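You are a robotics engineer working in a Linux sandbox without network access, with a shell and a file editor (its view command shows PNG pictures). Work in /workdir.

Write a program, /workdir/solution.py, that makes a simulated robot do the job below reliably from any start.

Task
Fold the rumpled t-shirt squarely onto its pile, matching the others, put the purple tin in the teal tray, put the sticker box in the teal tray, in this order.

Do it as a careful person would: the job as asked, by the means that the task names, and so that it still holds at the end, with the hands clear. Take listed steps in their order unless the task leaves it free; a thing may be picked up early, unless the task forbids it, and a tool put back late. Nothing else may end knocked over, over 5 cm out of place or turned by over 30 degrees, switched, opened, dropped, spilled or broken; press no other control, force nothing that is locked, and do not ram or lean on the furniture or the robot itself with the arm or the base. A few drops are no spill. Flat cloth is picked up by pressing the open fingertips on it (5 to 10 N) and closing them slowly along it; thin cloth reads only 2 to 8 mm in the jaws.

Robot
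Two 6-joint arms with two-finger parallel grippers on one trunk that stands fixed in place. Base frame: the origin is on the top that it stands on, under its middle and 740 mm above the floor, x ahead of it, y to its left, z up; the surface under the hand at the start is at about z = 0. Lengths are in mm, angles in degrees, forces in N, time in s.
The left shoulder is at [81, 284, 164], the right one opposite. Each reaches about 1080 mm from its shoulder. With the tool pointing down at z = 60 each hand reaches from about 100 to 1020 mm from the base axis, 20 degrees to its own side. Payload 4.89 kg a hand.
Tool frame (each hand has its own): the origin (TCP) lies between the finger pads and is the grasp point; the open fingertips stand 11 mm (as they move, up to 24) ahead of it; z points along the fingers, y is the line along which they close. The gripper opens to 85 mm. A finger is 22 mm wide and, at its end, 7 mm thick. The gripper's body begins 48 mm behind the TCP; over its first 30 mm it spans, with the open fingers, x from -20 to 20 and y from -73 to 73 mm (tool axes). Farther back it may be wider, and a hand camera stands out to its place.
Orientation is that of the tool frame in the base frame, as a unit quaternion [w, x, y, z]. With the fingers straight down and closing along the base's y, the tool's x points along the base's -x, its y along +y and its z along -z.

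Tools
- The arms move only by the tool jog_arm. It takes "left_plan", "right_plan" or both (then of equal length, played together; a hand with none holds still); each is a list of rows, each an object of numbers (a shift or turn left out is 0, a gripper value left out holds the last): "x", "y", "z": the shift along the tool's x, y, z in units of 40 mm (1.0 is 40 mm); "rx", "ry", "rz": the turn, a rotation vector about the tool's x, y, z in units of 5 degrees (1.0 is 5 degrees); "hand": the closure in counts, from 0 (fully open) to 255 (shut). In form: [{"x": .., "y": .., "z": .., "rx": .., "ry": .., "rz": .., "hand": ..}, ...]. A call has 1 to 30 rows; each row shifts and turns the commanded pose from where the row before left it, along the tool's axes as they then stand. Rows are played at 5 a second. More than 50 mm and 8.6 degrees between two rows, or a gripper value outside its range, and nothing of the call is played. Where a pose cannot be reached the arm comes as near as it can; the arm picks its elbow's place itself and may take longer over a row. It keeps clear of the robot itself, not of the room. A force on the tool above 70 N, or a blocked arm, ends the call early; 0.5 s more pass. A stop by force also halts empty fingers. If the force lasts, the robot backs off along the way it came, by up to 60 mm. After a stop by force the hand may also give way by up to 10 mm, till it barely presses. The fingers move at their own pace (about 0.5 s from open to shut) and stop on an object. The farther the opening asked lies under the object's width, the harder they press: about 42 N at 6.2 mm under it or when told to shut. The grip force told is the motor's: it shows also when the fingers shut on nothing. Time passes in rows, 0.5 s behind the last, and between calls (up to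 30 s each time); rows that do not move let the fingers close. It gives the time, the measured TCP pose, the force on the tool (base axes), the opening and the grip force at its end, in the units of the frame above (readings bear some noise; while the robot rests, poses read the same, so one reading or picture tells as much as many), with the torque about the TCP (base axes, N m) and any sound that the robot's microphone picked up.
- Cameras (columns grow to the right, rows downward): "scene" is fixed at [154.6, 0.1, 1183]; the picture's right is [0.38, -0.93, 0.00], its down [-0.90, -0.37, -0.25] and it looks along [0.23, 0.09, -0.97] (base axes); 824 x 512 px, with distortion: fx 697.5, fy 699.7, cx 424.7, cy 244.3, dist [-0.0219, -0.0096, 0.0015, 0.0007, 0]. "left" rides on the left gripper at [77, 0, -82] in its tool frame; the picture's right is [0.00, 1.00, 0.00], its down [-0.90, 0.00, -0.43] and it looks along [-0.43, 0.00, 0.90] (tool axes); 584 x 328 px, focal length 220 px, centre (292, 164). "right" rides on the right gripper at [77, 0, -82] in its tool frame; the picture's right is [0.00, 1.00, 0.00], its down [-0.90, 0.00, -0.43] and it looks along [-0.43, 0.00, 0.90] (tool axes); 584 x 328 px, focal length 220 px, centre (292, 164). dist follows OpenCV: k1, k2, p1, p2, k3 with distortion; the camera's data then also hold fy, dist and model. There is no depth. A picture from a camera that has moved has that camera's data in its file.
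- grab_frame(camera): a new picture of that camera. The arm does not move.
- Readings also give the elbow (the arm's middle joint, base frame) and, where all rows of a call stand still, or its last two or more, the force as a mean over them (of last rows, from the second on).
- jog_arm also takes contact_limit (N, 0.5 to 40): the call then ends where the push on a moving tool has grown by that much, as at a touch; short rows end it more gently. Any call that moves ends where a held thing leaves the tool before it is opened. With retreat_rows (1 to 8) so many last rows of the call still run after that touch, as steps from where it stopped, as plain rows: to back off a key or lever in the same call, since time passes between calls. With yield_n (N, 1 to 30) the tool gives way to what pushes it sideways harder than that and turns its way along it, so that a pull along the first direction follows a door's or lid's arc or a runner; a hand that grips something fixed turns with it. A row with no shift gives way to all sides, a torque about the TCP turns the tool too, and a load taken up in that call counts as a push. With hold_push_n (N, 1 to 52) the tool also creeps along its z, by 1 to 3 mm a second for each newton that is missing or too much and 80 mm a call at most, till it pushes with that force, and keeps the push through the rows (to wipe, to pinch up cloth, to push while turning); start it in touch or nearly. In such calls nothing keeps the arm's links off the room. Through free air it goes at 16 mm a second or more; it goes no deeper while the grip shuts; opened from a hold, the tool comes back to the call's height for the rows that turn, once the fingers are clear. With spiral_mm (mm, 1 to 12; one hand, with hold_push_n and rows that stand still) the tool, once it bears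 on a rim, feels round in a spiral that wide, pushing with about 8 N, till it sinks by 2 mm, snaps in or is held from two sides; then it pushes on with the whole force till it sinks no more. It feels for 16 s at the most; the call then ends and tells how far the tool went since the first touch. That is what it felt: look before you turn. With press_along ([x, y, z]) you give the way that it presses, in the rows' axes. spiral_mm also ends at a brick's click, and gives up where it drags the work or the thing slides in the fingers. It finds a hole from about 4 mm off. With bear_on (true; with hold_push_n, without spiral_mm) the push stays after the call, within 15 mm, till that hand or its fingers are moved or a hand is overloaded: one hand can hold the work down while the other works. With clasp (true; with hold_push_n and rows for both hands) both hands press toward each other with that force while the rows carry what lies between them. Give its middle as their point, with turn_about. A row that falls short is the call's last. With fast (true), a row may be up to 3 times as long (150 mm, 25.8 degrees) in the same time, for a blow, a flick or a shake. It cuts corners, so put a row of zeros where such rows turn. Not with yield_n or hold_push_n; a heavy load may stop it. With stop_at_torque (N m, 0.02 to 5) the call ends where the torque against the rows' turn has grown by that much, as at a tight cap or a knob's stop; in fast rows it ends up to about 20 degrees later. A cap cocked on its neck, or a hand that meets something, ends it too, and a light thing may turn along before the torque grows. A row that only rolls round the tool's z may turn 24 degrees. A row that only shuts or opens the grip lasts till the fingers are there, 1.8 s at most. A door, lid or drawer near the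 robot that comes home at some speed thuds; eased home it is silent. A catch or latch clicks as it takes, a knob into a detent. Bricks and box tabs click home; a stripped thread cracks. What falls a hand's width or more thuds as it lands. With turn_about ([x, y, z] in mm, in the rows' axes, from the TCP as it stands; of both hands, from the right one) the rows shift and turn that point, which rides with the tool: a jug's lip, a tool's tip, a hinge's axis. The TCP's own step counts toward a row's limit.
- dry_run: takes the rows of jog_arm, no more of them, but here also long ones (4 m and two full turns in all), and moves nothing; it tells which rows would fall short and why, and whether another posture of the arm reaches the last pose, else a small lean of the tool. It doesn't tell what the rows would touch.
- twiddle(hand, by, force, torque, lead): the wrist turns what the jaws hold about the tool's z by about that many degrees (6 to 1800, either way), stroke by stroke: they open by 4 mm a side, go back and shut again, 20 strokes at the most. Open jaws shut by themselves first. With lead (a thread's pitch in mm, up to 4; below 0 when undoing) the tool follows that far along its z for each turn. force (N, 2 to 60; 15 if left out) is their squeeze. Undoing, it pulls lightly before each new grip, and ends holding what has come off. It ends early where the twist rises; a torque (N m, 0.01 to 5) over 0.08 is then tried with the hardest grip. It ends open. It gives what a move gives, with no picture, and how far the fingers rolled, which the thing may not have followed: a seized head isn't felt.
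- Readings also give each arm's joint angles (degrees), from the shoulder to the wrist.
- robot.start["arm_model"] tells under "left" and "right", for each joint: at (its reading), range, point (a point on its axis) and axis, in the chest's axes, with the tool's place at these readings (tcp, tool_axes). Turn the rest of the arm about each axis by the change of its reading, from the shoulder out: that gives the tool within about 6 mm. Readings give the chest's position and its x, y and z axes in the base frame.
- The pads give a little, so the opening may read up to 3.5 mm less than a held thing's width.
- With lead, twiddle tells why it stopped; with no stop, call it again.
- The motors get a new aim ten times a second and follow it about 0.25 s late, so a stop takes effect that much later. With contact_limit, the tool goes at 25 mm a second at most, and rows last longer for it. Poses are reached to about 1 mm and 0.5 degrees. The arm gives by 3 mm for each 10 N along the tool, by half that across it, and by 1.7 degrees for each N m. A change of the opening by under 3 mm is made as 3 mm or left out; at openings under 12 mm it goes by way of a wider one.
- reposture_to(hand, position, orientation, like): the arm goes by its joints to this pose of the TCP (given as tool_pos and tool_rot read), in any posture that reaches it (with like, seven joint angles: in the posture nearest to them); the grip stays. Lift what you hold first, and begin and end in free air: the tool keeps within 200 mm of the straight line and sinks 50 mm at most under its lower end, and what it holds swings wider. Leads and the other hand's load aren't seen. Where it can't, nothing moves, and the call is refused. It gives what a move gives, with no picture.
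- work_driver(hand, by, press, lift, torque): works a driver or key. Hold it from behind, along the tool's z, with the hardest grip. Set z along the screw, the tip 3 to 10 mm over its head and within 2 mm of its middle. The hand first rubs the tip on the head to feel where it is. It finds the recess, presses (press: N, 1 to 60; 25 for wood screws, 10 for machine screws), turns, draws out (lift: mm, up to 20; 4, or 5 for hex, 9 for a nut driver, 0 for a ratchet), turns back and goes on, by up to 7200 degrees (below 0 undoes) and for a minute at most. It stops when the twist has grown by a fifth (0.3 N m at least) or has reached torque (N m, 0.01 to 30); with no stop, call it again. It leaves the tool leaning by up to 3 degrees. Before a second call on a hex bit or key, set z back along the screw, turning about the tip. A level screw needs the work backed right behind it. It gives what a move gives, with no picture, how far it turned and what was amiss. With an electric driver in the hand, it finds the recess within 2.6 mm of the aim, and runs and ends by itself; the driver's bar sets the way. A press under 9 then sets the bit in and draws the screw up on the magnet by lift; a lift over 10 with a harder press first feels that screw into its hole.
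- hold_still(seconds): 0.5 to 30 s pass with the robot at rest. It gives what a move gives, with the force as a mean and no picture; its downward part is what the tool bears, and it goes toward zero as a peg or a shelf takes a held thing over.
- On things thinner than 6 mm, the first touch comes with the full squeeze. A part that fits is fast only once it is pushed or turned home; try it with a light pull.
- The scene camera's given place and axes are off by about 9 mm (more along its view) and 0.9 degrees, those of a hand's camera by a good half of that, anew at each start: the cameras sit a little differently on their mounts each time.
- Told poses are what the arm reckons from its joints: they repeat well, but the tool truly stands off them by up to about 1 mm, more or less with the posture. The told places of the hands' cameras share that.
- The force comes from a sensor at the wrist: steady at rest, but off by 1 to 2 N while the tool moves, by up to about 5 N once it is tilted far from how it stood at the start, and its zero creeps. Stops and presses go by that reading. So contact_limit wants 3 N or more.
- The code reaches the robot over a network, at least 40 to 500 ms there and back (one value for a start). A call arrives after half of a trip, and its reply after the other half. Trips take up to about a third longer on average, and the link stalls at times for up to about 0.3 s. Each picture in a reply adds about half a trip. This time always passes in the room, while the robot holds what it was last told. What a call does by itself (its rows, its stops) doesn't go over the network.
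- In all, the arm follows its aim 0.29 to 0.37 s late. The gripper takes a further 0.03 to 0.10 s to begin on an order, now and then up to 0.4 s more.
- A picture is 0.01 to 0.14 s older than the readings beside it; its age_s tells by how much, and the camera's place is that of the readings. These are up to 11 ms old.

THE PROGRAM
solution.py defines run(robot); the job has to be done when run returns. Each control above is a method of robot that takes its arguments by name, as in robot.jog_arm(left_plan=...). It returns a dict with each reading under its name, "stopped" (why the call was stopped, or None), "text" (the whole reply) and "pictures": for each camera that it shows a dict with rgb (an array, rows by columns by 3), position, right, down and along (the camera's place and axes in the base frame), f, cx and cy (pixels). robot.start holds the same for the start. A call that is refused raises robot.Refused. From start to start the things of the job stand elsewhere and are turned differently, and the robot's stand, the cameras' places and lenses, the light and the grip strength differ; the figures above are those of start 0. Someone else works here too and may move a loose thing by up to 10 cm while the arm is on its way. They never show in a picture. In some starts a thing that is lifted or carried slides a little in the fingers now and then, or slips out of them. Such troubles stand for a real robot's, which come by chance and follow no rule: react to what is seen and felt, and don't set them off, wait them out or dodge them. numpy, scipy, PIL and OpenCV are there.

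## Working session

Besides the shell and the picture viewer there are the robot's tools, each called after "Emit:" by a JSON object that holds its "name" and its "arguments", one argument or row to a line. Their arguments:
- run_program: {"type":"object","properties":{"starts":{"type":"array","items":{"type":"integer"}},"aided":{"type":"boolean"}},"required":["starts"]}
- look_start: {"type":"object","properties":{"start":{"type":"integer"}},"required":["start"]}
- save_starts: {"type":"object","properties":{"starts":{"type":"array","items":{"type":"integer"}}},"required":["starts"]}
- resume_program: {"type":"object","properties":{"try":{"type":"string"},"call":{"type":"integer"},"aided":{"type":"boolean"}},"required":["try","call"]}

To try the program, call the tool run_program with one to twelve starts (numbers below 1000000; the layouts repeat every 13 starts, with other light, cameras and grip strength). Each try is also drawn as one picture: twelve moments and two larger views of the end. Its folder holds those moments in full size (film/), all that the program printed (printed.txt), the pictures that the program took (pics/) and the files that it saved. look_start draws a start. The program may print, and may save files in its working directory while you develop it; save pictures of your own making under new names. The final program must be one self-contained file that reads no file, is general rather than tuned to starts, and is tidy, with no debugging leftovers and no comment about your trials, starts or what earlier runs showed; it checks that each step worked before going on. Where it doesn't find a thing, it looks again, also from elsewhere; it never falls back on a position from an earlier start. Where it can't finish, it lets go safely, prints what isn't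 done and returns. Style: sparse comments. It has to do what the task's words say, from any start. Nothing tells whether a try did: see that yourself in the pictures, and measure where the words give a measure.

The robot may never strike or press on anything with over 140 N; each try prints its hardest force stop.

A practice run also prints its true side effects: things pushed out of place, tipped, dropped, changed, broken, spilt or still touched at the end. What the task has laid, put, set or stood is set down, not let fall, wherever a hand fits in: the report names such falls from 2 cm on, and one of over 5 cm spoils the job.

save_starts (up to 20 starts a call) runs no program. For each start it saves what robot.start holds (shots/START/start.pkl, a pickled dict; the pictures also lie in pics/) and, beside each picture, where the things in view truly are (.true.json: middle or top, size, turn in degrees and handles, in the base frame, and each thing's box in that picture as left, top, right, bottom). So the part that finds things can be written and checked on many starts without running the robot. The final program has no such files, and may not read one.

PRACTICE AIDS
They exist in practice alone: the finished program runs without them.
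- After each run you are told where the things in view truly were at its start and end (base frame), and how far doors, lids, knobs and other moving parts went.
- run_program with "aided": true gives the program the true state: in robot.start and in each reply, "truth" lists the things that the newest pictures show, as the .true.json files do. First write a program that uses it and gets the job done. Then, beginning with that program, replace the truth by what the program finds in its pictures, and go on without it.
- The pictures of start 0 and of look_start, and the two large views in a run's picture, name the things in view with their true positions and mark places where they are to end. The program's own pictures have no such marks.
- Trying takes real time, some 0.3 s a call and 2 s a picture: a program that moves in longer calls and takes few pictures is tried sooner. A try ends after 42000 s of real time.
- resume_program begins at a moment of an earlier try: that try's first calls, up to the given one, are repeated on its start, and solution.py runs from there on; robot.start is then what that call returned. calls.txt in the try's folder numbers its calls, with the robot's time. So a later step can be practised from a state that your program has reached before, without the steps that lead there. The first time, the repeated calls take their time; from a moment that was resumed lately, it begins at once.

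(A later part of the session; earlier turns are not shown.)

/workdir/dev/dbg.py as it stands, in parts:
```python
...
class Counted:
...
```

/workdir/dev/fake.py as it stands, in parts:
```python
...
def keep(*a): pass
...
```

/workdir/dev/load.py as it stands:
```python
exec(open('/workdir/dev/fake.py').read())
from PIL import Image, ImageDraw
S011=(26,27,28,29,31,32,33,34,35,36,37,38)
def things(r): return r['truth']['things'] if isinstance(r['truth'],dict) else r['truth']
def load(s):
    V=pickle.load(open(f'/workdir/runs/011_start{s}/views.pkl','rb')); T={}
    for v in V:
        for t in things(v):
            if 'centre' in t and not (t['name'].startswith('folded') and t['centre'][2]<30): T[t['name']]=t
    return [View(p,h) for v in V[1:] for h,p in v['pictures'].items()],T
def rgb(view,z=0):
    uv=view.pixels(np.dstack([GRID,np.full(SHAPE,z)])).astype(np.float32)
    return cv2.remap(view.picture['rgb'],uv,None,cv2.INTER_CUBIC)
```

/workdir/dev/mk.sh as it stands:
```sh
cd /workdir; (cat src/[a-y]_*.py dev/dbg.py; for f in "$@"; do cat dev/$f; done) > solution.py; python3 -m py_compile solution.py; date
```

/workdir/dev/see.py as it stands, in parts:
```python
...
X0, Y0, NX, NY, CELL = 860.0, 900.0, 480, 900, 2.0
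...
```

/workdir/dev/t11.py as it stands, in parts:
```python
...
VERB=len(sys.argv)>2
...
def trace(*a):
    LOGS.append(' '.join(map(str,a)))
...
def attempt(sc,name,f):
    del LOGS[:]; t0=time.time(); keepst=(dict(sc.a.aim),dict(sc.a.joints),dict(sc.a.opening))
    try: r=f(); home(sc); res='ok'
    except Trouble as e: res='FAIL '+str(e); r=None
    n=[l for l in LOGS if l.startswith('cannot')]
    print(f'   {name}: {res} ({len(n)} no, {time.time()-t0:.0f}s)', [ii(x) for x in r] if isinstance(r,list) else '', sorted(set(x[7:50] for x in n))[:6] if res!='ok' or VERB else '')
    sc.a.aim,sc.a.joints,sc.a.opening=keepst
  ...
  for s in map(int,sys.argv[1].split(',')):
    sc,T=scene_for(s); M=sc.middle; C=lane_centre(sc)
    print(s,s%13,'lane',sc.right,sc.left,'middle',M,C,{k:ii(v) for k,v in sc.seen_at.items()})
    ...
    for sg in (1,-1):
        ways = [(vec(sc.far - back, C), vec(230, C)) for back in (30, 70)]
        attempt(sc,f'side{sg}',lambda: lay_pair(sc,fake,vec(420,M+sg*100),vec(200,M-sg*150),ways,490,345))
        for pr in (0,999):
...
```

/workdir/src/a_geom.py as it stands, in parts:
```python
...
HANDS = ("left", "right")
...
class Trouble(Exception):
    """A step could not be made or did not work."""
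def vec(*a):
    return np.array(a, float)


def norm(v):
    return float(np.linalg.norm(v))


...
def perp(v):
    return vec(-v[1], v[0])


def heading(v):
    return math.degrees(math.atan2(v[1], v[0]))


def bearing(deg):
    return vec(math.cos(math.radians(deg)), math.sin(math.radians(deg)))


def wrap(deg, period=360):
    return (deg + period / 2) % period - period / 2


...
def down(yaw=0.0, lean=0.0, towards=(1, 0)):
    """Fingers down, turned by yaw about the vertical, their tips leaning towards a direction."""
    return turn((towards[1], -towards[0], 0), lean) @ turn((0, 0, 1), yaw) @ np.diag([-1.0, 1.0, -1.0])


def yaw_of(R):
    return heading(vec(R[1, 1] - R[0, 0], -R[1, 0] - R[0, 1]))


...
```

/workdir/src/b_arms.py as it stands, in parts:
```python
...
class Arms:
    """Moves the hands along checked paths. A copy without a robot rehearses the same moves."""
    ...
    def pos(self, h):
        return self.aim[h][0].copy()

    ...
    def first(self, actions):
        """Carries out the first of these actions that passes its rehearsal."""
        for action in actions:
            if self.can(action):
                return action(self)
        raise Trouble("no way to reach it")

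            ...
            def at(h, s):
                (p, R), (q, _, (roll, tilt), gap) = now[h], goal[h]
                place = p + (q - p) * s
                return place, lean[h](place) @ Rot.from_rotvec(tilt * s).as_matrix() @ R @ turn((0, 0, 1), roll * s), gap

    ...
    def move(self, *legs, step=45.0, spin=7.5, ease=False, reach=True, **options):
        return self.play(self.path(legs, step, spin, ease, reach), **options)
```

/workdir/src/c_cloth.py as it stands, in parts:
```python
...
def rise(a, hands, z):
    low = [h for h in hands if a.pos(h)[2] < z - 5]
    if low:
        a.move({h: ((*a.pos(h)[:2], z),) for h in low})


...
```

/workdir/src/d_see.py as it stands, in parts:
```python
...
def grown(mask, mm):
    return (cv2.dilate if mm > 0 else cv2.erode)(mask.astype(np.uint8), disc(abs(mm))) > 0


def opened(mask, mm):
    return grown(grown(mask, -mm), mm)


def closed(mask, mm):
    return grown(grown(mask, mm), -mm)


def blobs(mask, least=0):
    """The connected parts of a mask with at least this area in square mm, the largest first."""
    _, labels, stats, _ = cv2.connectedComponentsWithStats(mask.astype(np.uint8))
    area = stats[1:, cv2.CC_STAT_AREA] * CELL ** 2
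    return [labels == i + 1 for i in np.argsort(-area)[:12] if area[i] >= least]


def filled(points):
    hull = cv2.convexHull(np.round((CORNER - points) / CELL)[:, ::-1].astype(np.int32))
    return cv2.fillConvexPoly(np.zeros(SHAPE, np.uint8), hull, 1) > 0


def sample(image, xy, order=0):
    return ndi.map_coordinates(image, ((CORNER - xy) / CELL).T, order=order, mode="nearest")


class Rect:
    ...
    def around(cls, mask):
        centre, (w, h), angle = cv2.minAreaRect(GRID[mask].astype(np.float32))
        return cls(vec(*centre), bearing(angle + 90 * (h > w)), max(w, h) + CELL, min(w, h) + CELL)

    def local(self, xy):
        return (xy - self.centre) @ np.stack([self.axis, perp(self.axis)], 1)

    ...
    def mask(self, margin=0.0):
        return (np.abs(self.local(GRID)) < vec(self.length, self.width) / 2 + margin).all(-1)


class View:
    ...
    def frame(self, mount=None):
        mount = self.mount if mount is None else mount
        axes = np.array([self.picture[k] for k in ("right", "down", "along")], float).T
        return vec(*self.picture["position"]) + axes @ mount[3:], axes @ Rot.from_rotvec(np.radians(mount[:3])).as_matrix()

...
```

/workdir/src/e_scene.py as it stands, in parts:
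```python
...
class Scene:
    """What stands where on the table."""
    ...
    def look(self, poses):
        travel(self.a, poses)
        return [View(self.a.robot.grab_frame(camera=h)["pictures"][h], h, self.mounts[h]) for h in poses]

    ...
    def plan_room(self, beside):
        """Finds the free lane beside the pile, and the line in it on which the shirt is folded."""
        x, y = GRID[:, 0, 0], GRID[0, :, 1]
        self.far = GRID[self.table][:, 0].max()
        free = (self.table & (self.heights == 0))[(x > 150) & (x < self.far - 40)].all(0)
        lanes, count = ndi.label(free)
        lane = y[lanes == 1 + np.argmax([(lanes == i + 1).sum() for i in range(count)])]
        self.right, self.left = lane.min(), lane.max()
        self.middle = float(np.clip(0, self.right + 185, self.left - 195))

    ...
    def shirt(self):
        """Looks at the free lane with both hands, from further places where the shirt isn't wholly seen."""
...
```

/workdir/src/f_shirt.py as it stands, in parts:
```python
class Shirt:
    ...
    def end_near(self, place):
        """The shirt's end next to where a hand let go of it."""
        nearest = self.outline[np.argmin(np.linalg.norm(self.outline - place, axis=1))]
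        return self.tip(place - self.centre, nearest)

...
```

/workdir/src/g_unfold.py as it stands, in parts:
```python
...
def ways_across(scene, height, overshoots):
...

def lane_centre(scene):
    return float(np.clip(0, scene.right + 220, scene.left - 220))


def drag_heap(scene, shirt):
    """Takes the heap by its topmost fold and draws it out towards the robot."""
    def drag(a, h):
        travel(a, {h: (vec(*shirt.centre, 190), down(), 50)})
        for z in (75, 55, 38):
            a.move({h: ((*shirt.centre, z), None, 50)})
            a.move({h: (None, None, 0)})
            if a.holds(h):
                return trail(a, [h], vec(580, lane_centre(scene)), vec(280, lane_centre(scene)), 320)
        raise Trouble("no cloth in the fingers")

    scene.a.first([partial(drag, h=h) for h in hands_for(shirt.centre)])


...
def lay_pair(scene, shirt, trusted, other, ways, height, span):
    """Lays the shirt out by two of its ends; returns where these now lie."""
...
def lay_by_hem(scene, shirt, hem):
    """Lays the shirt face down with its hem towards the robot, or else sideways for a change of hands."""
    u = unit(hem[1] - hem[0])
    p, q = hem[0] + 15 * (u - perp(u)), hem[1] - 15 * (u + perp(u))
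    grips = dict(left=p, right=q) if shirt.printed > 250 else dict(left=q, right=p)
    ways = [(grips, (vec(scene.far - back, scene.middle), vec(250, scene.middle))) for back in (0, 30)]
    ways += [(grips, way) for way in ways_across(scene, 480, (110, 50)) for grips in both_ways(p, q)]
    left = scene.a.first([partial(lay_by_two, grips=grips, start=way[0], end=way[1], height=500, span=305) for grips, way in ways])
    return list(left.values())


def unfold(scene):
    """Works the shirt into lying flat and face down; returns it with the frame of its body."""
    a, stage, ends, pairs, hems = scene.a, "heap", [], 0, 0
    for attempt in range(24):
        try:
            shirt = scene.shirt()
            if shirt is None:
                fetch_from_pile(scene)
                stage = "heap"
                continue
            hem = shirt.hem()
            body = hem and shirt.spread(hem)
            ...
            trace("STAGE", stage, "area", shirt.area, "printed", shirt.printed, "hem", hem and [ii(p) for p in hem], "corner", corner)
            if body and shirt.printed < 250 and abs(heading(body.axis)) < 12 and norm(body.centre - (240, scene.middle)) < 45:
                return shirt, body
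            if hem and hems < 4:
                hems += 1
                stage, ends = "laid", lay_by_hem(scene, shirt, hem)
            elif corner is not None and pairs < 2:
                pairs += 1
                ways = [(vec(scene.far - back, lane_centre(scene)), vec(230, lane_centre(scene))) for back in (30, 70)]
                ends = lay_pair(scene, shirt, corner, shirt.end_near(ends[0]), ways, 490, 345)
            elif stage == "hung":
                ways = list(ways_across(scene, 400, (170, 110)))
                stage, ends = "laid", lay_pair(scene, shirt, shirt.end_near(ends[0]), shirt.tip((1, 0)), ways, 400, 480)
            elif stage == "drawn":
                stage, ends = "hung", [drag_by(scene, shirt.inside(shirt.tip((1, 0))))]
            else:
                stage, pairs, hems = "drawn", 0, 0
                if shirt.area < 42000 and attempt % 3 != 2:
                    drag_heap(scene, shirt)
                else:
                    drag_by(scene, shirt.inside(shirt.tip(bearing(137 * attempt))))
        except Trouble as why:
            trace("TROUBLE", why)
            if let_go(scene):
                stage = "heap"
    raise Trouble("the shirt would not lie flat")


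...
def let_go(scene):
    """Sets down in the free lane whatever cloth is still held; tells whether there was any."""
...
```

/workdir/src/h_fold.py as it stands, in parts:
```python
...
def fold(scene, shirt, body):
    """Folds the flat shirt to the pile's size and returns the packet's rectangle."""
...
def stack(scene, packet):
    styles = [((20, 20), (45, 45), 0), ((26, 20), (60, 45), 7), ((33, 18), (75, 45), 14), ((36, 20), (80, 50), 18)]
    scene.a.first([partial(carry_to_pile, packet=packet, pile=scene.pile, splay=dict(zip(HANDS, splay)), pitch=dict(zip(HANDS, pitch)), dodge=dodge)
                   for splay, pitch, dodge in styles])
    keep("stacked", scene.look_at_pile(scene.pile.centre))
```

```bash
cd /workdir; python3 - <<'EOF'
s=open('src/c_cloth.py').read()
s=s.replace('''        a.move({h: ((*a.pos(h)[:2], z),) for h in low})
''','''        a.first([lambda a, lean=lean: a.move({h: ((*a.pos(h)[:2], z), None if lean else down(yaw_of(a.aim[h][1]))) for h in low})
                 for lean in (True, False)])
''')
open('src/c_cloth.py','w').write(s)
s=open('src/g_unfold.py').read()
s=s.replace('''                ways = [(vec(scene.far - back, lane_centre(scene)), vec(230, lane_centre(scene))) for back in (30, 70)]
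                ends = lay_pair(scene, shirt, corner, shirt.end_near(ends[0]), ways, 490, 345)
''','''                ends = lay_pair(scene, shirt, corner, shirt.end_near(ends[0]), ways_along(scene), 490, 345)
''')
s=s.replace('''def lane_centre(scene):
    return float(np.clip(0, scene.right + 220, scene.left - 220))
''','''def ways_along(scene):
    for y in (lane_centre(scene), scene.middle):
        for start, end in ((30, 240), (70, 280)):
            yield vec(scene.far - start, y), vec(end, y)


def lane_centre(scene):
    return float(np.clip(0, scene.right + 220, scene.left - 220))
''')
s=s.replace('''                ways = list(ways_across(scene, 400, (170, 110)))
                stage, ends = "laid", lay_pair(scene, shirt, shirt.end_near(ends[0]), shirt.tip((1, 0)), ways, 400, 480)
''','''                ways = ways_across(scene, 400, (170, 110))
                stage, ends = "laid", lay_pair(scene, shirt, shirt.end_near(ends[0]), shirt.tip((1, 0)), ways, 400, 480)
''')
s=s.replace('''            if let_go(scene):
                stage = "heap"
''','''            if let_go(scene) or failed == attempt - 1:
                stage, hems = "heap", 4 * (failed == attempt - 1)
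            failed = attempt
''').replace('''    a, stage, ends, pairs, hems = scene.a, "heap", [], 0, 0
''','''    stage, ends, pairs, hems, failed = "heap", [], 0, 0, None
''')
open('src/g_unfold.py','w').write(s)
s=open('dev/t11.py').read()
s=s.replace("        ways = [(vec(sc.far - back, C), vec(230, C)) for back in (30, 70)]\n","        ways=ways_along(sc)\n").replace("vec(420,M+sg*100),vec(200,M-sg*150)","vec(420,M+sg*100),vec(200,M-sg*150+(sg<0)*min(0,100-M))")
s=s.replace("    print(f'   {name}","    if n or res!='ok' or VERB: print(f'   {name}")
open('dev/t11.py','w').write(s)
EOF
(python3 dev/t11.py 27,28,29,31,32,33 > /tmp/o1 2>&1 &  python3 dev/t11.py 34,35,36,37,38 > /tmp/o2 2>&1; wait); cat /tmp/o1 /tmp/o2 | cut -c1-260
```

```text
27 1 lane -132.0 374.0 middle 53.0 88.0 {'purple tin': [585, -267], 'sticker box': [574, -360], 'teal tray': [481, -311]}
   hem wrong: ok (42 no, 3s) [[572, 163], [268, 163]] 
28 2 lane -162.0 406.0 middle 23.0 58.0 {'purple tin': [595, -187], 'sticker box': [586, -303], 'teal tray': [481, -269]}
   hem wrong: ok (42 no, 3s) [[572, 133], [268, 133]] 
29 3 lane -102.0 360.0 middle 83.0 118.0 {'purple tin': [603, -262], 'sticker box': [591, -366], 'teal tray': [485, -290]}
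   side1: ok (11 no, 1s) [[280, 290], [280, -54]] 
   side-1: ok (22 no, 2s) [[240, -90], [240, 256]] 
   hem wrong: ok (42 no, 3s) [[572, 193], [268, 193]] 
   fold-1: ok (2 no, 1s)  
   hemfold: ok (1 no, 0s)  
31 5 lane -118.0 350.0 middle 67.0 102.0 {'purple tin': [617, -246], 'sticker box': [592, -343], 'teal tray': [477, -313]}
   side-1: ok (22 no, 2s) [[240, -106], [240, 240]] 
   hem wrong: ok (42 no, 3s) [[572, 177], [268, 177]] 
   hemfold: ok (1 no, 0s)  
32 6 lane -426.0 148.0 middle -47.0 -72.0 {'purple tin': [585, -453], 'sticker box': [608, -554], 'teal tray': [483, -521]}
   ends: ok (1 no, 0s) [[180, 98], [660, 98]] 
   side1: FAIL no way to reach it (44 no, 2s)  ['no way to reach it', 'too near the other arm at [ 200. -197.  150', 'too near the other arm at [ 214. -163.  173', 'too near the other arm at [257. -59. 241.]', 'too near the other arm at [329. 113. 356.]', 'too
   hem1,999: ok (3 no, 1s) [[572, 63], [268, 63]] 
   side-1: FAIL no way to reach it (44 no, 3s)  ['no way to reach it', 'too near the other arm at [ 420. -147.  150', 'too near the other arm at [415. -32. 235.]', 'too near the other arm at [415. -39. 230.]', 'too near the other arm at [427. -89. 214.]', 'too
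   hem-1,0: ok (2 no, 1s) [[572, 63], [268, 63]] 
   hem wrong: ok (20 no, 1s) [[572, 63], [268, 63]] 
   stack: FAIL no way to reach it (4 no, 0s)  ['too near things on the table, left at [454.']
33 7 lane -426.0 160.0 middle -35.0 -60.0 {'purple tin': [614, -447], 'sticker box': [582, -563], 'teal tray': [482, -532]}
   ends: ok (1 no, 1s) [[180, 110], [660, 110]] 
   side1: FAIL no way to reach it (44 no, 3s)  ['no way to reach it', 'too near the other arm at [ 200. -185.  150', 'too near the other arm at [ 214. -151.  173', 'too near the other arm at [257. -51. 241.]', 'too near the other arm at [343. 151. 379.]', 'too
   hem1,0: FAIL no way to reach it (14 no, 1s)  ['too near things on the table, left at [256.', 'too near things on the table, right at [544']
   hem1,999: FAIL no way to reach it (14 no, 1s)  ['too near things on the table, left at [256.', 'too near things on the table, right at [544']
   side-1: FAIL no way to reach it (44 no, 3s)  ['no way to reach it', 'too near the other arm at [ 420. -135.  150', 'too near the other arm at [415. -23. 235.]', 'too near the other arm at [415. -30. 230.]', 'too near the other arm at [427. -77. 214.]', 'too
   hem-1,0: ok (2 no, 1s) [[572, 75], [268, 75]] 
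   hem wrong: ok (20 no, 2s) [[572, 75], [268, 75]] 
   fold1: FAIL no way to reach it (6 no, 0s)  ['too near things on the table, left at [253.', 'too near things on the table, left at [577.']
   stack: FAIL no way to reach it (4 no, 0s)  ['too near things on the table, left at [454.']
34 8 lane -174.0 426.0 middle 11.0 46.0 {'purple tin': [582, -224], 'sticker box': [580, -311], 'teal tray': [484, -266]}
   hem wrong: ok (42 no, 4s) [[572, 121], [268, 121]] 
35 9 lane -40.0 408.0 middle 145.0 180.0 {'purple tin': [608, -188], 'sticker box': [601, -313], 'teal tray': [480, -173]}
   ends: ok (11 no, 2s) [[180, 10], [660, 10]] 
   side1: ok (11 no, 2s) [[280, 352], [280, 8]] 
   hem1,0: ok (20 no, 2s) [[268, 35], [572, 35]] 
   side-1: FAIL no way to reach it (44 no, 2s)  ['no way to reach it', 'the left hand cannot reach [200. 250.  33.]', 'too near the other arm at [400. 285. 470.]', 'too near the other arm at [414. 112. 239.]', 'too near the other arm at [420.  45. 150.]', 'too
   hem wrong: ok (42 no, 3s) [[572, 255], [268, 255]] 
   fold-1: ok (2 no, 1s)  
   hemfold: ok (2 no, 0s)  
36 10 lane -164.0 330.0 middle 21.0 56.0 {'purple tin': [590, -235], 'sticker box': [602, -351], 'teal tray': [475, -314]}
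   hem wrong: ok (42 no, 3s) [[572, 131], [268, 131]] 
37 11 lane -134.0 410.0 middle 51.0 86.0 {'purple tin': [579, -201], 'sticker box': [607, -318], 'teal tray': [477, -282]}
   hem wrong: ok (42 no, 4s) [[572, 161], [268, 161]] 
38 12 lane -132.0 404.0 middle 53.0 88.0 {'purple tin': [588, -226], 'sticker box': [557, -353], 'teal tray': [455, -326]}
   hem wrong: ok (42 no, 3s) [[572, 163], [268, 163]] 
```

```bash
cd /workdir; python3 - <<'EOF'
s=open('src/g_unfold.py').read()
old=s[s.index('def ways_along('):s.index('def drag_heap(')]
s=s.replace(old,'''def ways_along(scene):
    return [(vec(scene.far - start, scene.middle), vec(end, scene.middle)) for start, end in ((30, 240), (70, 280))]


''').replace('lane_centre(scene)','scene.middle')
open('src/g_unfold.py','w').write(s)
s=open('src/e_scene.py').read()
s=s.replace("self.right + 185, self.left - 195","self.right + 190, self.left - 245")
open('src/e_scene.py','w').write(s)
s=open('dev/t11.py').read()
s=s.replace("C=lane_centre(sc)","C=M").replace("sorted(set(x[7:50] for x in n))[:6] if res!='ok' or VERB else ''","([x[7:70] for x in n[:12]] if VERB else sorted(set(x[7:50] for x in n))[:6]) if res!='ok' else ''").replace("if n or res!='ok' or VERB:","if res!='ok' or 'hem' in name and n:")
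open('dev/t11.py','w').write(s)
EOF
python3 dev/t11.py 33 v | cut -c1-900
```

```text
33 7 lane -426.0 160.0 middle -85.0 -85.0 {'purple tin': [614, -447], 'sticker box': [582, -563], 'teal tray': [482, -532]}
   side1: FAIL no way to reach it (22 no, 1s)  ['too near things on the table, left at [240.  88.  34.]', 'too near the other arm at [345. -56. 318.]', 'too near the other arm at [ 200. -235.  150.]', 'too near the other arm at [450.  75. 440.]', 'too near the other arm at [267. -62. 257.]', 'too near the other arm at [ 227. -166.  193.]', 'too near the other arm at [320.  77. 342.]', 'too near the other arm at [267. -62. 257.]', 'too near the other arm at [ 227. -166.  193.]', 'too near the other arm at [320.  77. 342.]', 'no way to reach it', 'too near things on the table, left at [280.  88.  34.]']
   hem1,999: ok (3 no, 1s) [[572, 25], [268, 25]] 
   side-1: FAIL no way to reach it (22 no, 1s)  ['too near things on the table, left at [240.  88.  34.]', 'too near the other arm at [436. -48. 303.]', 'too near the other arm at [ 420. -185.  150.]', 'too near the other arm at [ 427. -127.  214.]', 'too near the other arm at [414. -51. 241.]', 'too near the other arm at [ 420. -185.  150.]', 'too near the other arm at [ 417. -113.  199.]', 'too near the other arm at [414. -51. 241.]', 'too near the other arm at [ 420. -185.  150.]', 'too near the other arm at [ 417. -113.  199.]', 'no way to reach it', 'too near things on the table, left at [280.  88.  34.]']
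   hem-1,0: ok (2 no, 1s) [[572, 25], [268, 25]] 
   hem wrong: ok (20 no, 1s) [[572, 25], [268, 25]] 
   hemfold: ok (1 no, 0s)  
```

```bash
cd /workdir; python3 - <<'EOF'
s=open('src/g_unfold.py').read()
old=s[s.index('def ways_along('):s.index('def drag_heap(')]
s=s.replace(old,'''def ways_along(scene):
    return [(vec(scene.far - start, scene.middle + aside), vec(end, scene.middle + aside)) for aside in (0, -30) for start, end in ((30, 240), (70, 280))]


''')
open('src/g_unfold.py','w').write(s)
s=open('src/e_scene.py').read()
s=s.replace("float(np.clip(0, self.right + 190, self.left - 245))","max(min(0.0, self.left - 265), self.right + 190)")
open('src/e_scene.py','w').write(s)
EOF
cat > src/i_items.py <<'EOF'
TALL = {"purple tin": 18, "sticker box": 20, "teal tray": 22}
AREA = {"purple tin": 1960, "sticker box": 3150, "teal tray": 16500}


def spot(scene, view, name):
    """The thing's rectangle where this view shows all of it."""
    top = view.top(TALL[name] * (0.9 if name == "teal tray" else 0.6))
    for part in blobs(closed(opened(top.has[name] & scene.table, 2), 8), 0.3 * AREA[name]):
        hull = filled(GRID[part])
        if 0.75 < hull.sum() * CELL ** 2 / AREA[name] < 1.5 and top.seen[grown(hull, 5)].all():
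            rect = Rect.around(hull)
            rect.centre = GRID[hull].mean(0)
            scene.seen_at[name] = rect.centre
            return rect
    return None


def find(scene, name):
    """Looks straight down on a thing where it was last seen, then over the table."""
    sweep = [(vec(x, y), 400) for y in (scene.right - 150, scene.right + 150) for x in (540, 300)]
    for _ in range(3):
        for place, z in [(scene.seen_at[name], z) for z in (230, 400) if name in scene.seen_at] + sweep:
            view = scene.look({"right": (vec(*(place + (40, 0)), z), down(0, 8, (-1, 0)), 85)})[0]
            rect = spot(scene, view, name)
            keep(name.split()[-1], [view])
            if rect and norm(rect.centre - view.frame()[0][:2]) < 0.3 * z + 20:
                return rect, view
            if rect:
                break
    raise Trouble(f"the {name} was not found")


def lies_in(thing, tray):
    reach = np.abs(tray.local(GRID[thing.mask(-4)])).max(0)
    return (reach < vec(tray.length, tray.width) / 2 + 3).all()


def grasp_yaw(thing, name, view, tray):
    """The turn of the hand that leaves most room for the fingers beside the thing."""
    clutter = opened(~view.top(10).has["table"], 3) & ~thing.mask(7)
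    room = cv2.distanceTransform((~clutter).astype(np.uint8), cv2.DIST_L2, 3) * CELL
    yaws = heading(tray.axis) + np.arange(0, 180, 15.0) if name == "purple tin" else [heading(thing.axis)]

    def score(yaw):
        fingers = [thing.centre + s * (thing.width / 2 + 12) * perp(bearing(yaw)) + t * bearing(yaw) for s in (1, -1) for t in (-9, 9)]
        return min(sample(room, np.array(fingers)).min(), 22) - abs(wrap(yaw - heading(tray.axis), 180)) / 90

    return wrap(max(yaws, key=score) - 30, 180) + 30


def pick(scene, name, thing, yaw):
    """Centres the hand over the thing, takes it gently and lifts it; returns the height at which it was taken."""
    a, h = scene.a, "right"
    for _ in range(4):
        view = scene.look({h: (vec(*thing.centre, 110), down(yaw), 85)})[0]
        keep("over", [view])
        now = spot(scene, view, name)
        if now is None:
            raise Trouble(f"the {name} has been moved")
        near = norm(now.centre - thing.centre) < 8 and (name == "purple tin" or abs(wrap(heading(now.axis) - yaw, 180)) < 8)
        if not near:
            raise Trouble(f"the {name} has been moved")
        break
    width, z = thing.width, 24
    a.move({h: ((*now.centre, 55), None, width + 12)})
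    if not a.move({h: ((*now.centre, z),)}, step=10, contact_limit=8):
        raise Trouble(f"the fingers landed on the {name}")
    for gap in np.arange(width + 1, width - 14, -3.1):
        a.move({h: (None, None, gap)})
        if a.last[h + "_gripper_force"] > 10:
            break
    else:
        raise Trouble(f"the {name} was missed")
    a.move({h: ((*now.centre, 95),)}, step=25)
    return z


def put_in_tray(scene, name, beside=None):
    a, h = scene.a, "right"
    for _ in range(7):
        try:
            tray, _ = find(scene, "teal tray")
            other = find(scene, beside)[0] if beside else None
            thing, view = find(scene, name)
            trace("ITEM", name, thing.centre, round(heading(thing.axis)), thing.length, thing.width, "tray", tray.centre, round(heading(tray.axis)), tray.length, tray.width)
            if lies_in(thing, tray):
                return
            yaw = grasp_yaw(thing, name, view, tray)
            z = pick(scene, name, thing, yaw)
            along = -np.sign(tray.local(other.centre)[0]) * 37 if other else np.sign(tray.axis[1]) * 45
            place, yaw = tray.at(along, 0), wrap(heading(tray.axis) - yaw, 180) + yaw
            a.move({h: ((*place, 95), down(yaw))}, {h: ((*place, z + 30),)}, step=25, spin=5)
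            a.move({h: ((*place, z - 3),)}, step=5, contact_limit=4)
            if a.pos(h)[2] > z + 11:
                raise Trouble(f"the {name} met something over the tray")
            a.move({h: (None, None, a.opening[h] + 9)})
            rise(a, [h], 110)
            scene.seen_at[name] = place
        except Trouble as why:
            trace("TROUBLE", why)
            put_back(scene, name)
    raise Trouble(f"the {name} would not go in the tray")


def put_back(scene, name):
    """Sets a thing that is still held down where it was taken."""
    a, h = scene.a, "right"
    if a.last[h + "_gripper_force"] > 8 and a.opening[h] > 20:
        a.move({h: ((*a.pos(h)[:2], 95),)}, {h: ((*scene.seen_at[name], 95),)}, {h: ((*scene.seen_at[name], 55),)}, step=25)
        a.move({h: ((*scene.seen_at[name], 20),)}, step=5, contact_limit=4)
        a.move({h: (None, None, a.opening[h] + 9)})
    rise(a, [h], 110)
EOF
cat > src/y_main.py <<'EOF'
def shirt_onto_pile(scene):
    for _ in range(1):
        try:
            return stack(scene, fold(scene, *unfold(scene)))
        except Trouble as why:
            trace("TROUBLE", why)
            let_go(scene)
    raise Trouble("the shirt would not fold neatly")


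def run(robot):
    a = Arms(Counted(robot))
    steps = {"fold the t-shirt onto its pile": shirt_onto_pile,
             "put the purple tin in the teal tray": partial(put_in_tray, name="purple tin"),
             "put the sticker box in the teal tray": partial(put_in_tray, name="sticker box", beside="purple tin")}
    try:
        scene = Scene(a)
        trace("SCENE", scene.pile.centre, heading(scene.pile.axis), scene.pile.length, scene.pile.width, scene.pile.top, "lane", scene.right, scene.left, scene.middle, scene.seen_at)
        pickle.dump({k: v for k, v in vars(scene).items() if k != "a"}, open("scene.pkl", "wb"))
        for step in list(steps):
            steps[step](scene)
            del steps[step]
        rise(a, HANDS, 300)
    except Trouble as why:
        print(f"Not done: {'; '.join(steps)} ({why}).")
EOF
cat > dev/e12.py <<'EOF'
def shirt_onto_pile(scene):
    s = scene.shirt()
    trace('heap', s.centre, s.area)
EOF
sh dev/mk.sh e12.py; (python3 dev/t11.py 32,33 > /tmp/o1 2>&1 &  python3 dev/t11.py 35,29 > /tmp/o2 2>&1; wait); cat /tmp/o1 /tmp/o2 | cut -c1-260
```

```text
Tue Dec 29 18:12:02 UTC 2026
32 6 lane -426.0 148.0 middle -117.0 -117.0 {'purple tin': [585, -453], 'sticker box': [608, -554], 'teal tray': [483, -521]}
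   side1: FAIL no way to reach it (44 no, 3s)  ['no way to reach it', "too near right arm's own links at [420. -17", 'too near the other arm at [ 200. -267.  150', 'too near the other arm at [ 227. -193.  193', 'too near the other arm at [267. -83. 257.]', 'to
   hem-1,0: ok (20 no, 1s) [[572, -7], [268, -7]] 
   hem wrong: ok (20 no, 1s) [[572, -7], [268, -7]] 
   hemfold: ok (1 no, 0s)  
33 7 lane -426.0 160.0 middle -105.0 -105.0 {'purple tin': [614, -447], 'sticker box': [582, -563], 'teal tray': [482, -532]}
   side1: FAIL no way to reach it (44 no, 2s)  ['no way to reach it', 'the right hand cannot reach [ 200. -255.   ', 'too near the other arm at [ 200. -255.  150', 'too near the other arm at [ 227. -183.  193', 'too near the other arm at [267. -75. 257.]', 'to
   hem wrong: ok (20 no, 1s) [[572, 5], [268, 5]] 
   hemfold: ok (1 no, 0s)  
35 9 lane -40.0 408.0 middle 150.0 150.0 {'purple tin': [608, -188], 'sticker box': [601, -313], 'teal tray': [480, -173]}
   hem1,0: ok (20 no, 2s) [[268, 40], [572, 40]] 
   hem1,999: ok (2 no, 1s) [[268, 40], [572, 40]] 
   side-1: FAIL no way to reach it (44 no, 2s)  ['no way to reach it', 'the left hand cannot reach [200. 250.  33.]', 'too near the other arm at [400. 285. 470.]', 'too near the other arm at [414. 115. 239.]', 'too near the other arm at [420.  50. 150.]', 'too
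   hem-1,0: ok (3 no, 1s) [[268, 40], [572, 40]] 
   hem-1,999: ok (3 no, 1s) [[268, 40], [572, 40]] 
   hem wrong: ok (42 no, 3s) [[572, 260], [268, 260]] 
   hemfold: ok (2 no, 0s)  
29 3 lane -102.0 360.0 middle 88.0 88.0 {'purple tin': [603, -262], 'sticker box': [591, -366], 'teal tray': [485, -290]}
   hem wrong: ok (42 no, 3s) [[572, 198], [268, 198]] 
   hemfold: ok (1 no, 0s)  
```

```bash
cd /workdir; sed -i 's/self.right + 190)/self.right + 180)/' src/e_scene.py; python3 - <<'EOF'
s=open('/workdir/src/g_unfold.py').read()
s=s.replace("[(grips, (vec(scene.far - back, scene.middle), vec(250, scene.middle))) for back in (0, 30)]","[(grips, (vec(scene.far, scene.middle + aside), vec(250 - aside, scene.middle + aside))) for aside in (0, -15)]")
open('/workdir/src/g_unfold.py','w').write(s)
EOF
python3 dev/t11.py 35 | cut -c1-200; sh dev/mk.sh e12.py
```

```text
35 9 lane -40.0 408.0 middle 140.0 140.0 {'purple tin': [608, -188], 'sticker box': [601, -313], 'teal tray': [480, -173]}
   hem1,0: ok (20 no, 1s) [[268, 30], [572, 30]] 
   side-1: FAIL no way to reach it (44 no, 2s)  ['no way to reach it', 'the left hand cannot reach [200. 250.  33.]', 'too near the other arm at [400. 285. 470.]', 'too near the other arm at [414. 108
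   hem wrong: ok (42 no, 3s) [[572, 250], [268, 250]] 
   hemfold: ok (1 no, 0s)  
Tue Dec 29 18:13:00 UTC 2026
```

Emit:
{"name": "run_program", "arguments": {
  "starts": [40,45,46,48,49,51],
  "aided": true
}}

```text
start 40: the program crashed; ended at 28 s after 17 calls; force stops 0; side effects: none; picture: runs/014_start40/film.png
truly, at the start (base frame, mm): orange t-shirt middle [512.0, 41.0, 32.0], its own corners (two of the hem, then the upper outer ends) [[591.0, 45.0, 1.0], [519.0, 36.0, 1.0], [463.0, 139.0, 1.0], [567.0, -36.0, 1.0]], the middle of its top edge [428.0, 63.0, 5.0], 20% lying open; purple tin middle [583.0, -261.0, 9.0], turned 79.0 degrees; tee tray top [482.0, -303.0, 4.0], turned 90.0 degrees; sticker box middle [574.0, -354.0, 10.0], turned 89.0 degrees; teal tray middle [482.0, -303.0, 11.0], turned 90.0 degrees; folded orange t-shirt middle [264.0, -269.0, 43.0], turned 81.0 degrees; folded orange t-shirt middle [267.0, -256.0, 22.0], turned 78.0 degrees; shirt board middle [266.0, -264.0, 6.0], turned 79.0 degrees; shirt basket middle [328.0, 511.0, 45.0], turned -174.0 degrees
truly, at the end (base frame, mm): orange t-shirt middle [512.0, 41.0, 32.0], its own corners (two of the hem, then the upper outer ends) [[591.0, 45.0, 1.0], [519.0, 36.0, 1.0], [463.0, 139.0, 1.0], [567.0, -36.0, 1.0]], the middle of its top edge [428.0, 63.0, 5.0], 20% lying open; purple tin middle [583.0, -261.0, 9.0], turned 79.0 degrees; tee tray top [482.0, -303.0, 4.0], turned 90.0 degrees; sticker box middle [574.0, -354.0, 10.0], turned 89.0 degrees; folded orange t-shirt middle [264.0, -269.0, 43.0], turned 81.0 degrees; folded orange t-shirt middle [267.0, -256.0, 22.0], turned 78.0 degrees; teal tray middle [482.0, -303.0, 11.0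], turned 90.0 degrees; shirt board middle [266.0, -264.0, 6.0], turned 79.0 degrees
Traceback (most recent call last):
  File "solution.py", line 1074, in run
    pickle.dump({k: v for k, v in vars(scene).items() if k != "a"}, open("scene.pkl", "wb"))
    ~~~~~~~~~~~^^^^^^^^^^^^^^^^^^^^^^^^^^^^^^^^^^^^^^^^^^^^^^^^^^^^^^^^^^^^^^^^^^^^^^^^^^^^^
_pickle.PicklingError: Can't pickle <class '<run_path>.Rect'>: import of module '<run_path>' failed

start 45: the program crashed; ended at 27 s after 17 calls; force stops 0; side effects: none; picture: runs/014_start45/film.png
truly, at the start (base frame, mm): orange t-shirt middle [518.0, -141.0, 32.0], its own corners (two of the hem, then the upper outer ends) [[439.0, -145.0, 1.0], [511.0, -136.0, 1.0], [567.0, -239.0, 1.0], [463.0, -64.0, 1.0]], the middle of its top edge [602.0, -163.0, 5.0], 20% lying open; purple tin middle [580.0, -444.0, 9.0], turned 102.0 degrees; tee tray top [480.0, -510.0, 4.0], turned 90.0 degrees; sticker box middle [604.0, -543.0, 10.0], turned 78.0 degrees; teal tray middle [480.0, -510.0, 11.0], turned 90.0 degrees; folded orange t-shirt middle [282.0, -557.0, 43.0], turned 92.0 degrees; folded orange t-shirt middle [282.0, -550.0, 22.0], turned 90.0 degrees; shirt board middle [283.0, -552.0, 6.0], turned 91.0 degrees
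truly, at the end (base frame, mm): orange t-shirt middle [518.0, -141.0, 32.0], its own corners (two of the hem, then the upper outer ends) [[439.0, -145.0, 1.0], [511.0, -136.0, 1.0], [567.0, -239.0, 1.0], [463.0, -64.0, 1.0]], the middle of its top edge [602.0, -163.0, 5.0], 20% lying open; purple tin middle [580.0, -444.0, 9.0], turned 102.0 degrees; tee tray top [480.0, -510.0, 4.0], turned 90.0 degrees; sticker box middle [604.0, -543.0, 10.0], turned 78.0 degrees; teal tray middle [480.0, -510.0, 11.0], turned 90.0 degrees; folded orange t-shirt middle [282.0, -557.0, 43.0], turned 92.0 degrees; folded orange t-shirt middle [282.0, -550.0, 22.0], turned 90.0 degrees; shirt board middle [283.0, -552.0, 6.0], turned 91.0 degrees; shirt basket middle [333.0, 297.0, 45.0], turned 169.0 degrees
Traceback (most recent call last):
  File "solution.py", line 1074, in run
    pickle.dump({k: v for k, v in vars(scene).items() if k != "a"}, open("scene.pkl", "wb"))
    ~~~~~~~~~~~^^^^^^^^^^^^^^^^^^^^^^^^^^^^^^^^^^^^^^^^^^^^^^^^^^^^^^^^^^^^^^^^^^^^^^^^^^^^^
_pickle.PicklingError: Can't pickle <class '<run_path>.Rect'>: import of module '<run_path>' failed

start 46: the program crashed; ended at 30 s after 17 calls; force stops 0; side effects: none; picture: runs/014_start46/film.png
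truly, at the start (base frame, mm): orange t-shirt middle [512.0, -159.0, 32.0], its own corners (two of the hem, then the upper outer ends) [[591.0, -154.0, 1.0], [519.0, -163.0, 1.0], [463.0, -61.0, 1.0], [567.0, -236.0, 1.0]], the middle of its top edge [428.0, -137.0, 5.0], 20% lying open; purple tin middle [607.0, -438.0, 9.0], turned 81.0 degrees; tee tray top [476.0, -519.0, 4.0], turned 93.0 degrees; sticker box middle [576.0, -555.0, 10.0], turned 90.0 degrees; teal tray middle [476.0, -519.0, 11.0], turned 93.0 degrees; folded orange t-shirt middle [258.0, -566.0, 43.0], turned 84.0 degrees; folded orange t-shirt middle [260.0, -553.0, 22.0], turned 81.0 degrees; shirt board middle [260.0, -562.0, 6.0], turned 83.0 degrees; shirt basket middle [379.0, 293.0, 45.0], turned 178.0 degrees
truly, at the end (base frame, mm): orange t-shirt middle [512.0, -159.0, 32.0], its own corners (two of the hem, then the upper outer ends) [[591.0, -154.0, 1.0], [519.0, -163.0, 1.0], [463.0, -61.0, 1.0], [567.0, -236.0, 1.0]], the middle of its top edge [428.0, -137.0, 5.0], 20% lying open; purple tin middle [607.0, -438.0, 9.0], turned 81.0 degrees; tee tray top [476.0, -519.0, 4.0], turned 93.0 degrees; sticker box middle [576.0, -555.0, 10.0], turned 90.0 degrees; folded orange t-shirt middle [258.0, -566.0, 43.0], turned 84.0 degrees; teal tray middle [476.0, -519.0, 11.0], turned 93.0 degrees; folded orange t-shirt middle [260.0, -553.0, 22.0], turned 81.0 degrees; shirt board middle [260.0, -562.0, 6.0], turned 83.0 degrees; shirt basket middle [379.0, 293.0, 45.0], turned 178.0 degrees
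Traceback (most recent call last):
  File "solution.py", line 1074, in run
    pickle.dump({k: v for k, v in vars(scene).items() if k != "a"}, open("scene.pkl", "wb"))
    ~~~~~~~~~~~^^^^^^^^^^^^^^^^^^^^^^^^^^^^^^^^^^^^^^^^^^^^^^^^^^^^^^^^^^^^^^^^^^^^^^^^^^^^^
_pickle.PicklingError: Can't pickle <class '<run_path>.Rect'>: import of module '<run_path>' failed

start 48: the program crashed; ended at 28 s after 17 calls; force stops 0; side effects: none; picture: runs/014_start48/film.png
truly, at the start (base frame, mm): orange t-shirt middle [518.0, 109.0, 32.0], its own corners (two of the hem, then the upper outer ends) [[439.0, 105.0, 1.0], [511.0, 114.0, 1.0], [567.0, 11.0, 1.0], [463.0, 186.0, 1.0]], the middle of its top edge [602.0, 87.0, 5.0], 20% lying open; purple tin middle [602.0, -181.0, 9.0], turned 94.0 degrees; tee tray top [478.0, -168.0, 4.0], turned 88.0 degrees; sticker box middle [597.0, -303.0, 10.0], turned 96.0 degrees; teal tray middle [478.0, -168.0, 11.0], turned 88.0 degrees; shirt basket middle [377.0, 538.0, 45.0], turned 177.0 degrees; folded orange t-shirt middle [247.0, -180.0, 43.0], turned 73.0 degrees; folded orange t-shirt middle [252.0, -174.0, 22.0], turned 70.0 degrees; shirt board middle [250.0, -176.0, 6.0], turned 71.0 degrees
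truly, at the end (base frame, mm): orange t-shirt middle [518.0, 109.0, 32.0], its own corners (two of the hem, then the upper outer ends) [[439.0, 105.0, 1.0], [511.0, 114.0, 1.0], [567.0, 11.0, 1.0], [463.0, 186.0, 1.0]], the middle of its top edge [602.0, 87.0, 5.0], 20% lying open; purple tin middle [602.0, -181.0, 9.0], turned 94.0 degrees; tee tray top [478.0, -168.0, 4.0], turned 88.0 degrees; sticker box middle [597.0, -303.0, 10.0], turned 96.0 degrees; folded orange t-shirt middle [247.0, -180.0, 43.0], turned 73.0 degrees; folded orange t-shirt middle [252.0, -174.0, 22.0], turned 70.0 degrees; teal tray middle [478.0, -168.0, 11.0], turned 88.0 degrees; shirt board middle [250.0, -176.0, 6.0], turned 71.0 degrees
Traceback (most recent call last):
  File "solution.py", line 1074, in run
    pickle.dump({k: v for k, v in vars(scene).items() if k != "a"}, open("scene.pkl", "wb"))
    ~~~~~~~~~~~^^^^^^^^^^^^^^^^^^^^^^^^^^^^^^^^^^^^^^^^^^^^^^^^^^^^^^^^^^^^^^^^^^^^^^^^^^^^^
_pickle.PicklingError: Can't pickle <class '<run_path>.Rect'>: import of module '<run_path>' failed

start 49: the program crashed; ended at 28 s after 17 calls; force stops 0; side effects: none; picture: runs/014_start49/film.png
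truly, at the start (base frame, mm): orange t-shirt middle [518.0, 59.0, 32.0], its own corners (two of the hem, then the upper outer ends) [[439.0, 55.0, 1.0], [511.0, 64.0, 1.0], [567.0, -39.0, 1.0], [463.0, 136.0, 1.0]], the middle of its top edge [602.0, 37.0, 5.0], 20% lying open; purple tin middle [585.0, -228.0, 9.0], turned 91.0 degrees; tee tray top [473.0, -309.0, 4.0], turned 88.0 degrees; sticker box middle [597.0, -340.0, 10.0], turned 106.0 degrees; teal tray middle [473.0, -309.0, 11.0], turned 88.0 degrees; shirt basket middle [349.0, 489.0, 45.0], turned -164.0 degrees; folded orange t-shirt middle [266.0, -281.0, 43.0], turned 92.0 degrees
truly, at the end (base frame, mm): orange t-shirt middle [518.0, 59.0, 32.0], its own corners (two of the hem, then the upper outer ends) [[439.0, 55.0, 1.0], [511.0, 64.0, 1.0], [567.0, -39.0, 1.0], [463.0, 136.0, 1.0]], the middle of its top edge [602.0, 37.0, 5.0], 20% lying open; purple tin middle [585.0, -228.0, 9.0], turned 91.0 degrees; tee tray top [473.0, -309.0, 4.0], turned 88.0 degrees; sticker box middle [597.0, -340.0, 10.0], turned 106.0 degrees; folded orange t-shirt middle [266.0, -281.0, 43.0], turned 92.0 degrees; folded orange t-shirt middle [266.0, -273.0, 22.0], turned 90.0 degrees; teal tray middle [473.0, -309.0, 11.0], turned 88.0 degrees; shirt board middle [267.0, -276.0, 6.0], turned 91.0 degrees
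Traceback (most recent call last):
  File "solution.py", line 1074, in run
    pickle.dump({k: v for k, v in vars(scene).items() if k != "a"}, open("scene.pkl", "wb"))
    ~~~~~~~~~~~^^^^^^^^^^^^^^^^^^^^^^^^^^^^^^^^^^^^^^^^^^^^^^^^^^^^^^^^^^^^^^^^^^^^^^^^^^^^^
_pickle.PicklingError: Can't pickle <class '<run_path>.Rect'>: import of module '<run_path>' failed

start 51: the program crashed; ended at 32 s after 17 calls; force stops 0; side effects: none; picture: runs/014_start51/film.png
truly, at the start (base frame, mm): orange t-shirt middle [518.0, 59.0, 32.0], its own corners (two of the hem, then the upper outer ends) [[439.0, 55.0, 1.0], [511.0, 64.0, 1.0], [567.0, -39.0, 1.0], [463.0, 136.0, 1.0]], the middle of its top edge [602.0, 37.0, 5.0], 20% lying open; purple tin middle [582.0, -223.0, 9.0], turned 88.0 degrees; tee tray top [453.0, -322.0, 4.0], turned 89.0 degrees; sticker box middle [552.0, -348.0, 10.0], turned 90.0 degrees; teal tray middle [453.0, -322.0, 11.0], turned 89.0 degrees; shirt basket middle [337.0, 531.0, 45.0], turned 178.0 degrees
truly, at the end (base frame, mm): orange t-shirt middle [518.0, 59.0, 32.0], its own corners (two of the hem, then the upper outer ends) [[439.0, 55.0, 1.0], [511.0, 64.0, 1.0], [567.0, -39.0, 1.0], [463.0, 136.0, 1.0]], the middle of its top edge [602.0, 37.0, 5.0], 20% lying open; purple tin middle [582.0, -223.0, 9.0], turned 88.0 degrees; tee tray top [453.0, -322.0, 4.0], turned 89.0 degrees; sticker box middle [552.0, -348.0, 10.0], turned 90.0 degrees; folded orange t-shirt middle [236.0, -240.0, 43.0], turned 86.0 degrees; folded orange t-shirt middle [237.0, -228.0, 22.0], turned 84.0 degrees; shirt board middle [237.0, -235.0, 6.0], turned 85.0 degrees; teal tray middle [453.0, -322.0, 11.0], turned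 89.0 degrees
Traceback (most recent call last):
  File "solution.py", line 1074, in run
    pickle.dump({k: v for k, v in vars(scene).items() if k != "a"}, open("scene.pkl", "wb"))
    ~~~~~~~~~~~^^^^^^^^^^^^^^^^^^^^^^^^^^^^^^^^^^^^^^^^^^^^^^^^^^^^^^^^^^^^^^^^^^^^^^^^^^^^^
_pickle.PicklingError: Can't pickle <class '<run_path>.Rect'>: import of module '<run_path>' failed
```

```bash
cd /workdir; sed -i 's/        pickle.dump({k: v for k, v in vars(scene).*/        keep_scene(scene)/' src/y_main.py; cat >> dev/dbg.py <<'EOF'
def keep_scene(scene):
    pickle.dump({k: vars(v) if k == 'pile' else v for k, v in vars(scene).items() if k != 'a'}, open('scene.pkl', 'wb'))
def load_scene(a, path):
    sc = Scene.__new__(Scene); sc.a = a
    vars(sc).update(pickle.load(open(path, 'rb'))); sc.pile = Rect(**sc.pile)
    a.height = lambda xy: sample(sc.heights, xy)
    return sc
EOF
sh dev/mk.sh e12.py; grep -h SCENE runs/014_*/log.txt | cut -c1-130
```

```text
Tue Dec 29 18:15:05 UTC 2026
SCENE [ 268.21618652 -268.70269775] -9.462326049804702 224.26744079589844 182.18128967285156 48.0 lane -134.0 370.0 46.0 {'purple 
SCENE [ 287.21554565 -557.56530762] 2.436648368835449 225.03219604492188 180.98695373535156 48.0 lane -430.0 144.0 -121.0 {'purple
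SCENE [ 260.39718628 -565.18719482] -5.946868896484374 225.08460998535156 182.31602478027344 48.0 lane -430.0 164.0 -101.0 {'purpl
SCENE [ 252.50312805 -181.59667969] -16.587341308593764 225.1611328125 185.11285400390625 48.0 lane -40.0 406.0 140.0 {'purple tin
SCENE [ 269.79483032 -276.17889404] 2.436648368835449 226.3076171875 184.2180633544922 46.0 lane -168.0 328.0 12.0 {'purple tin': 
SCENE [ 241.38909912 -241.77436829] -3.576332092285156 226.81134033203125 181.77423095703125 46.0 lane -122.0 404.0 58.0 {'purple 
```

Emit:
{"name": "run_program", "arguments": {
  "starts": [45],
  "aided": true
}}

```text
start 45: the program ran to its end; ended at 101 s after 70 calls; force stops 0; side effects: none; picture: runs/015_start45/film.png
truly, at the start (base frame, mm): orange t-shirt middle [518.0, -141.0, 32.0], its own corners (two of the hem, then the upper outer ends) [[439.0, -145.0, 1.0], [511.0, -136.0, 1.0], [567.0, -239.0, 1.0], [463.0, -64.0, 1.0]], the middle of its top edge [602.0, -163.0, 5.0], 20% lying open; purple tin middle [580.0, -444.0, 9.0], turned 102.0 degrees; tee tray top [480.0, -510.0, 4.0], turned 90.0 degrees; sticker box middle [604.0, -543.0, 10.0], turned 78.0 degrees; teal tray middle [480.0, -510.0, 11.0], turned 90.0 degrees; folded orange t-shirt middle [282.0, -557.0, 43.0], turned 92.0 degrees; folded orange t-shirt middle [282.0, -550.0, 22.0], turned 90.0 degrees; shirt board middle [283.0, -552.0, 6.0], turned 91.0 degrees
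truly, at the end (base frame, mm): orange t-shirt middle [518.0, -141.0, 32.0], its own corners (two of the hem, then the upper outer ends) [[439.0, -145.0, 1.0], [511.0, -136.0, 1.0], [567.0, -239.0, 1.0], [463.0, -64.0, 1.0]], the middle of its top edge [602.0, -163.0, 5.0], 20% lying open; purple tin middle [481.0, -463.0, 13.0], turned 43.0 degrees; tee tray top [480.0, -510.0, 4.0], turned 90.0 degrees; sticker box middle [481.0, -549.0, 14.0], turned 89.0 degrees; teal tray middle [480.0, -510.0, 11.0], turned 90.0 degrees; folded orange t-shirt middle [282.0, -557.0, 43.0], turned 92.0 degrees; folded orange t-shirt middle [282.0, -550.0, 22.0], turned 90.0 degrees; shirt board middle [283.0, -552.0, 6.0], turned 91.0 degrees; shirt basket middle [333.0, 297.0, 45.0], turned 169.0 degrees
```

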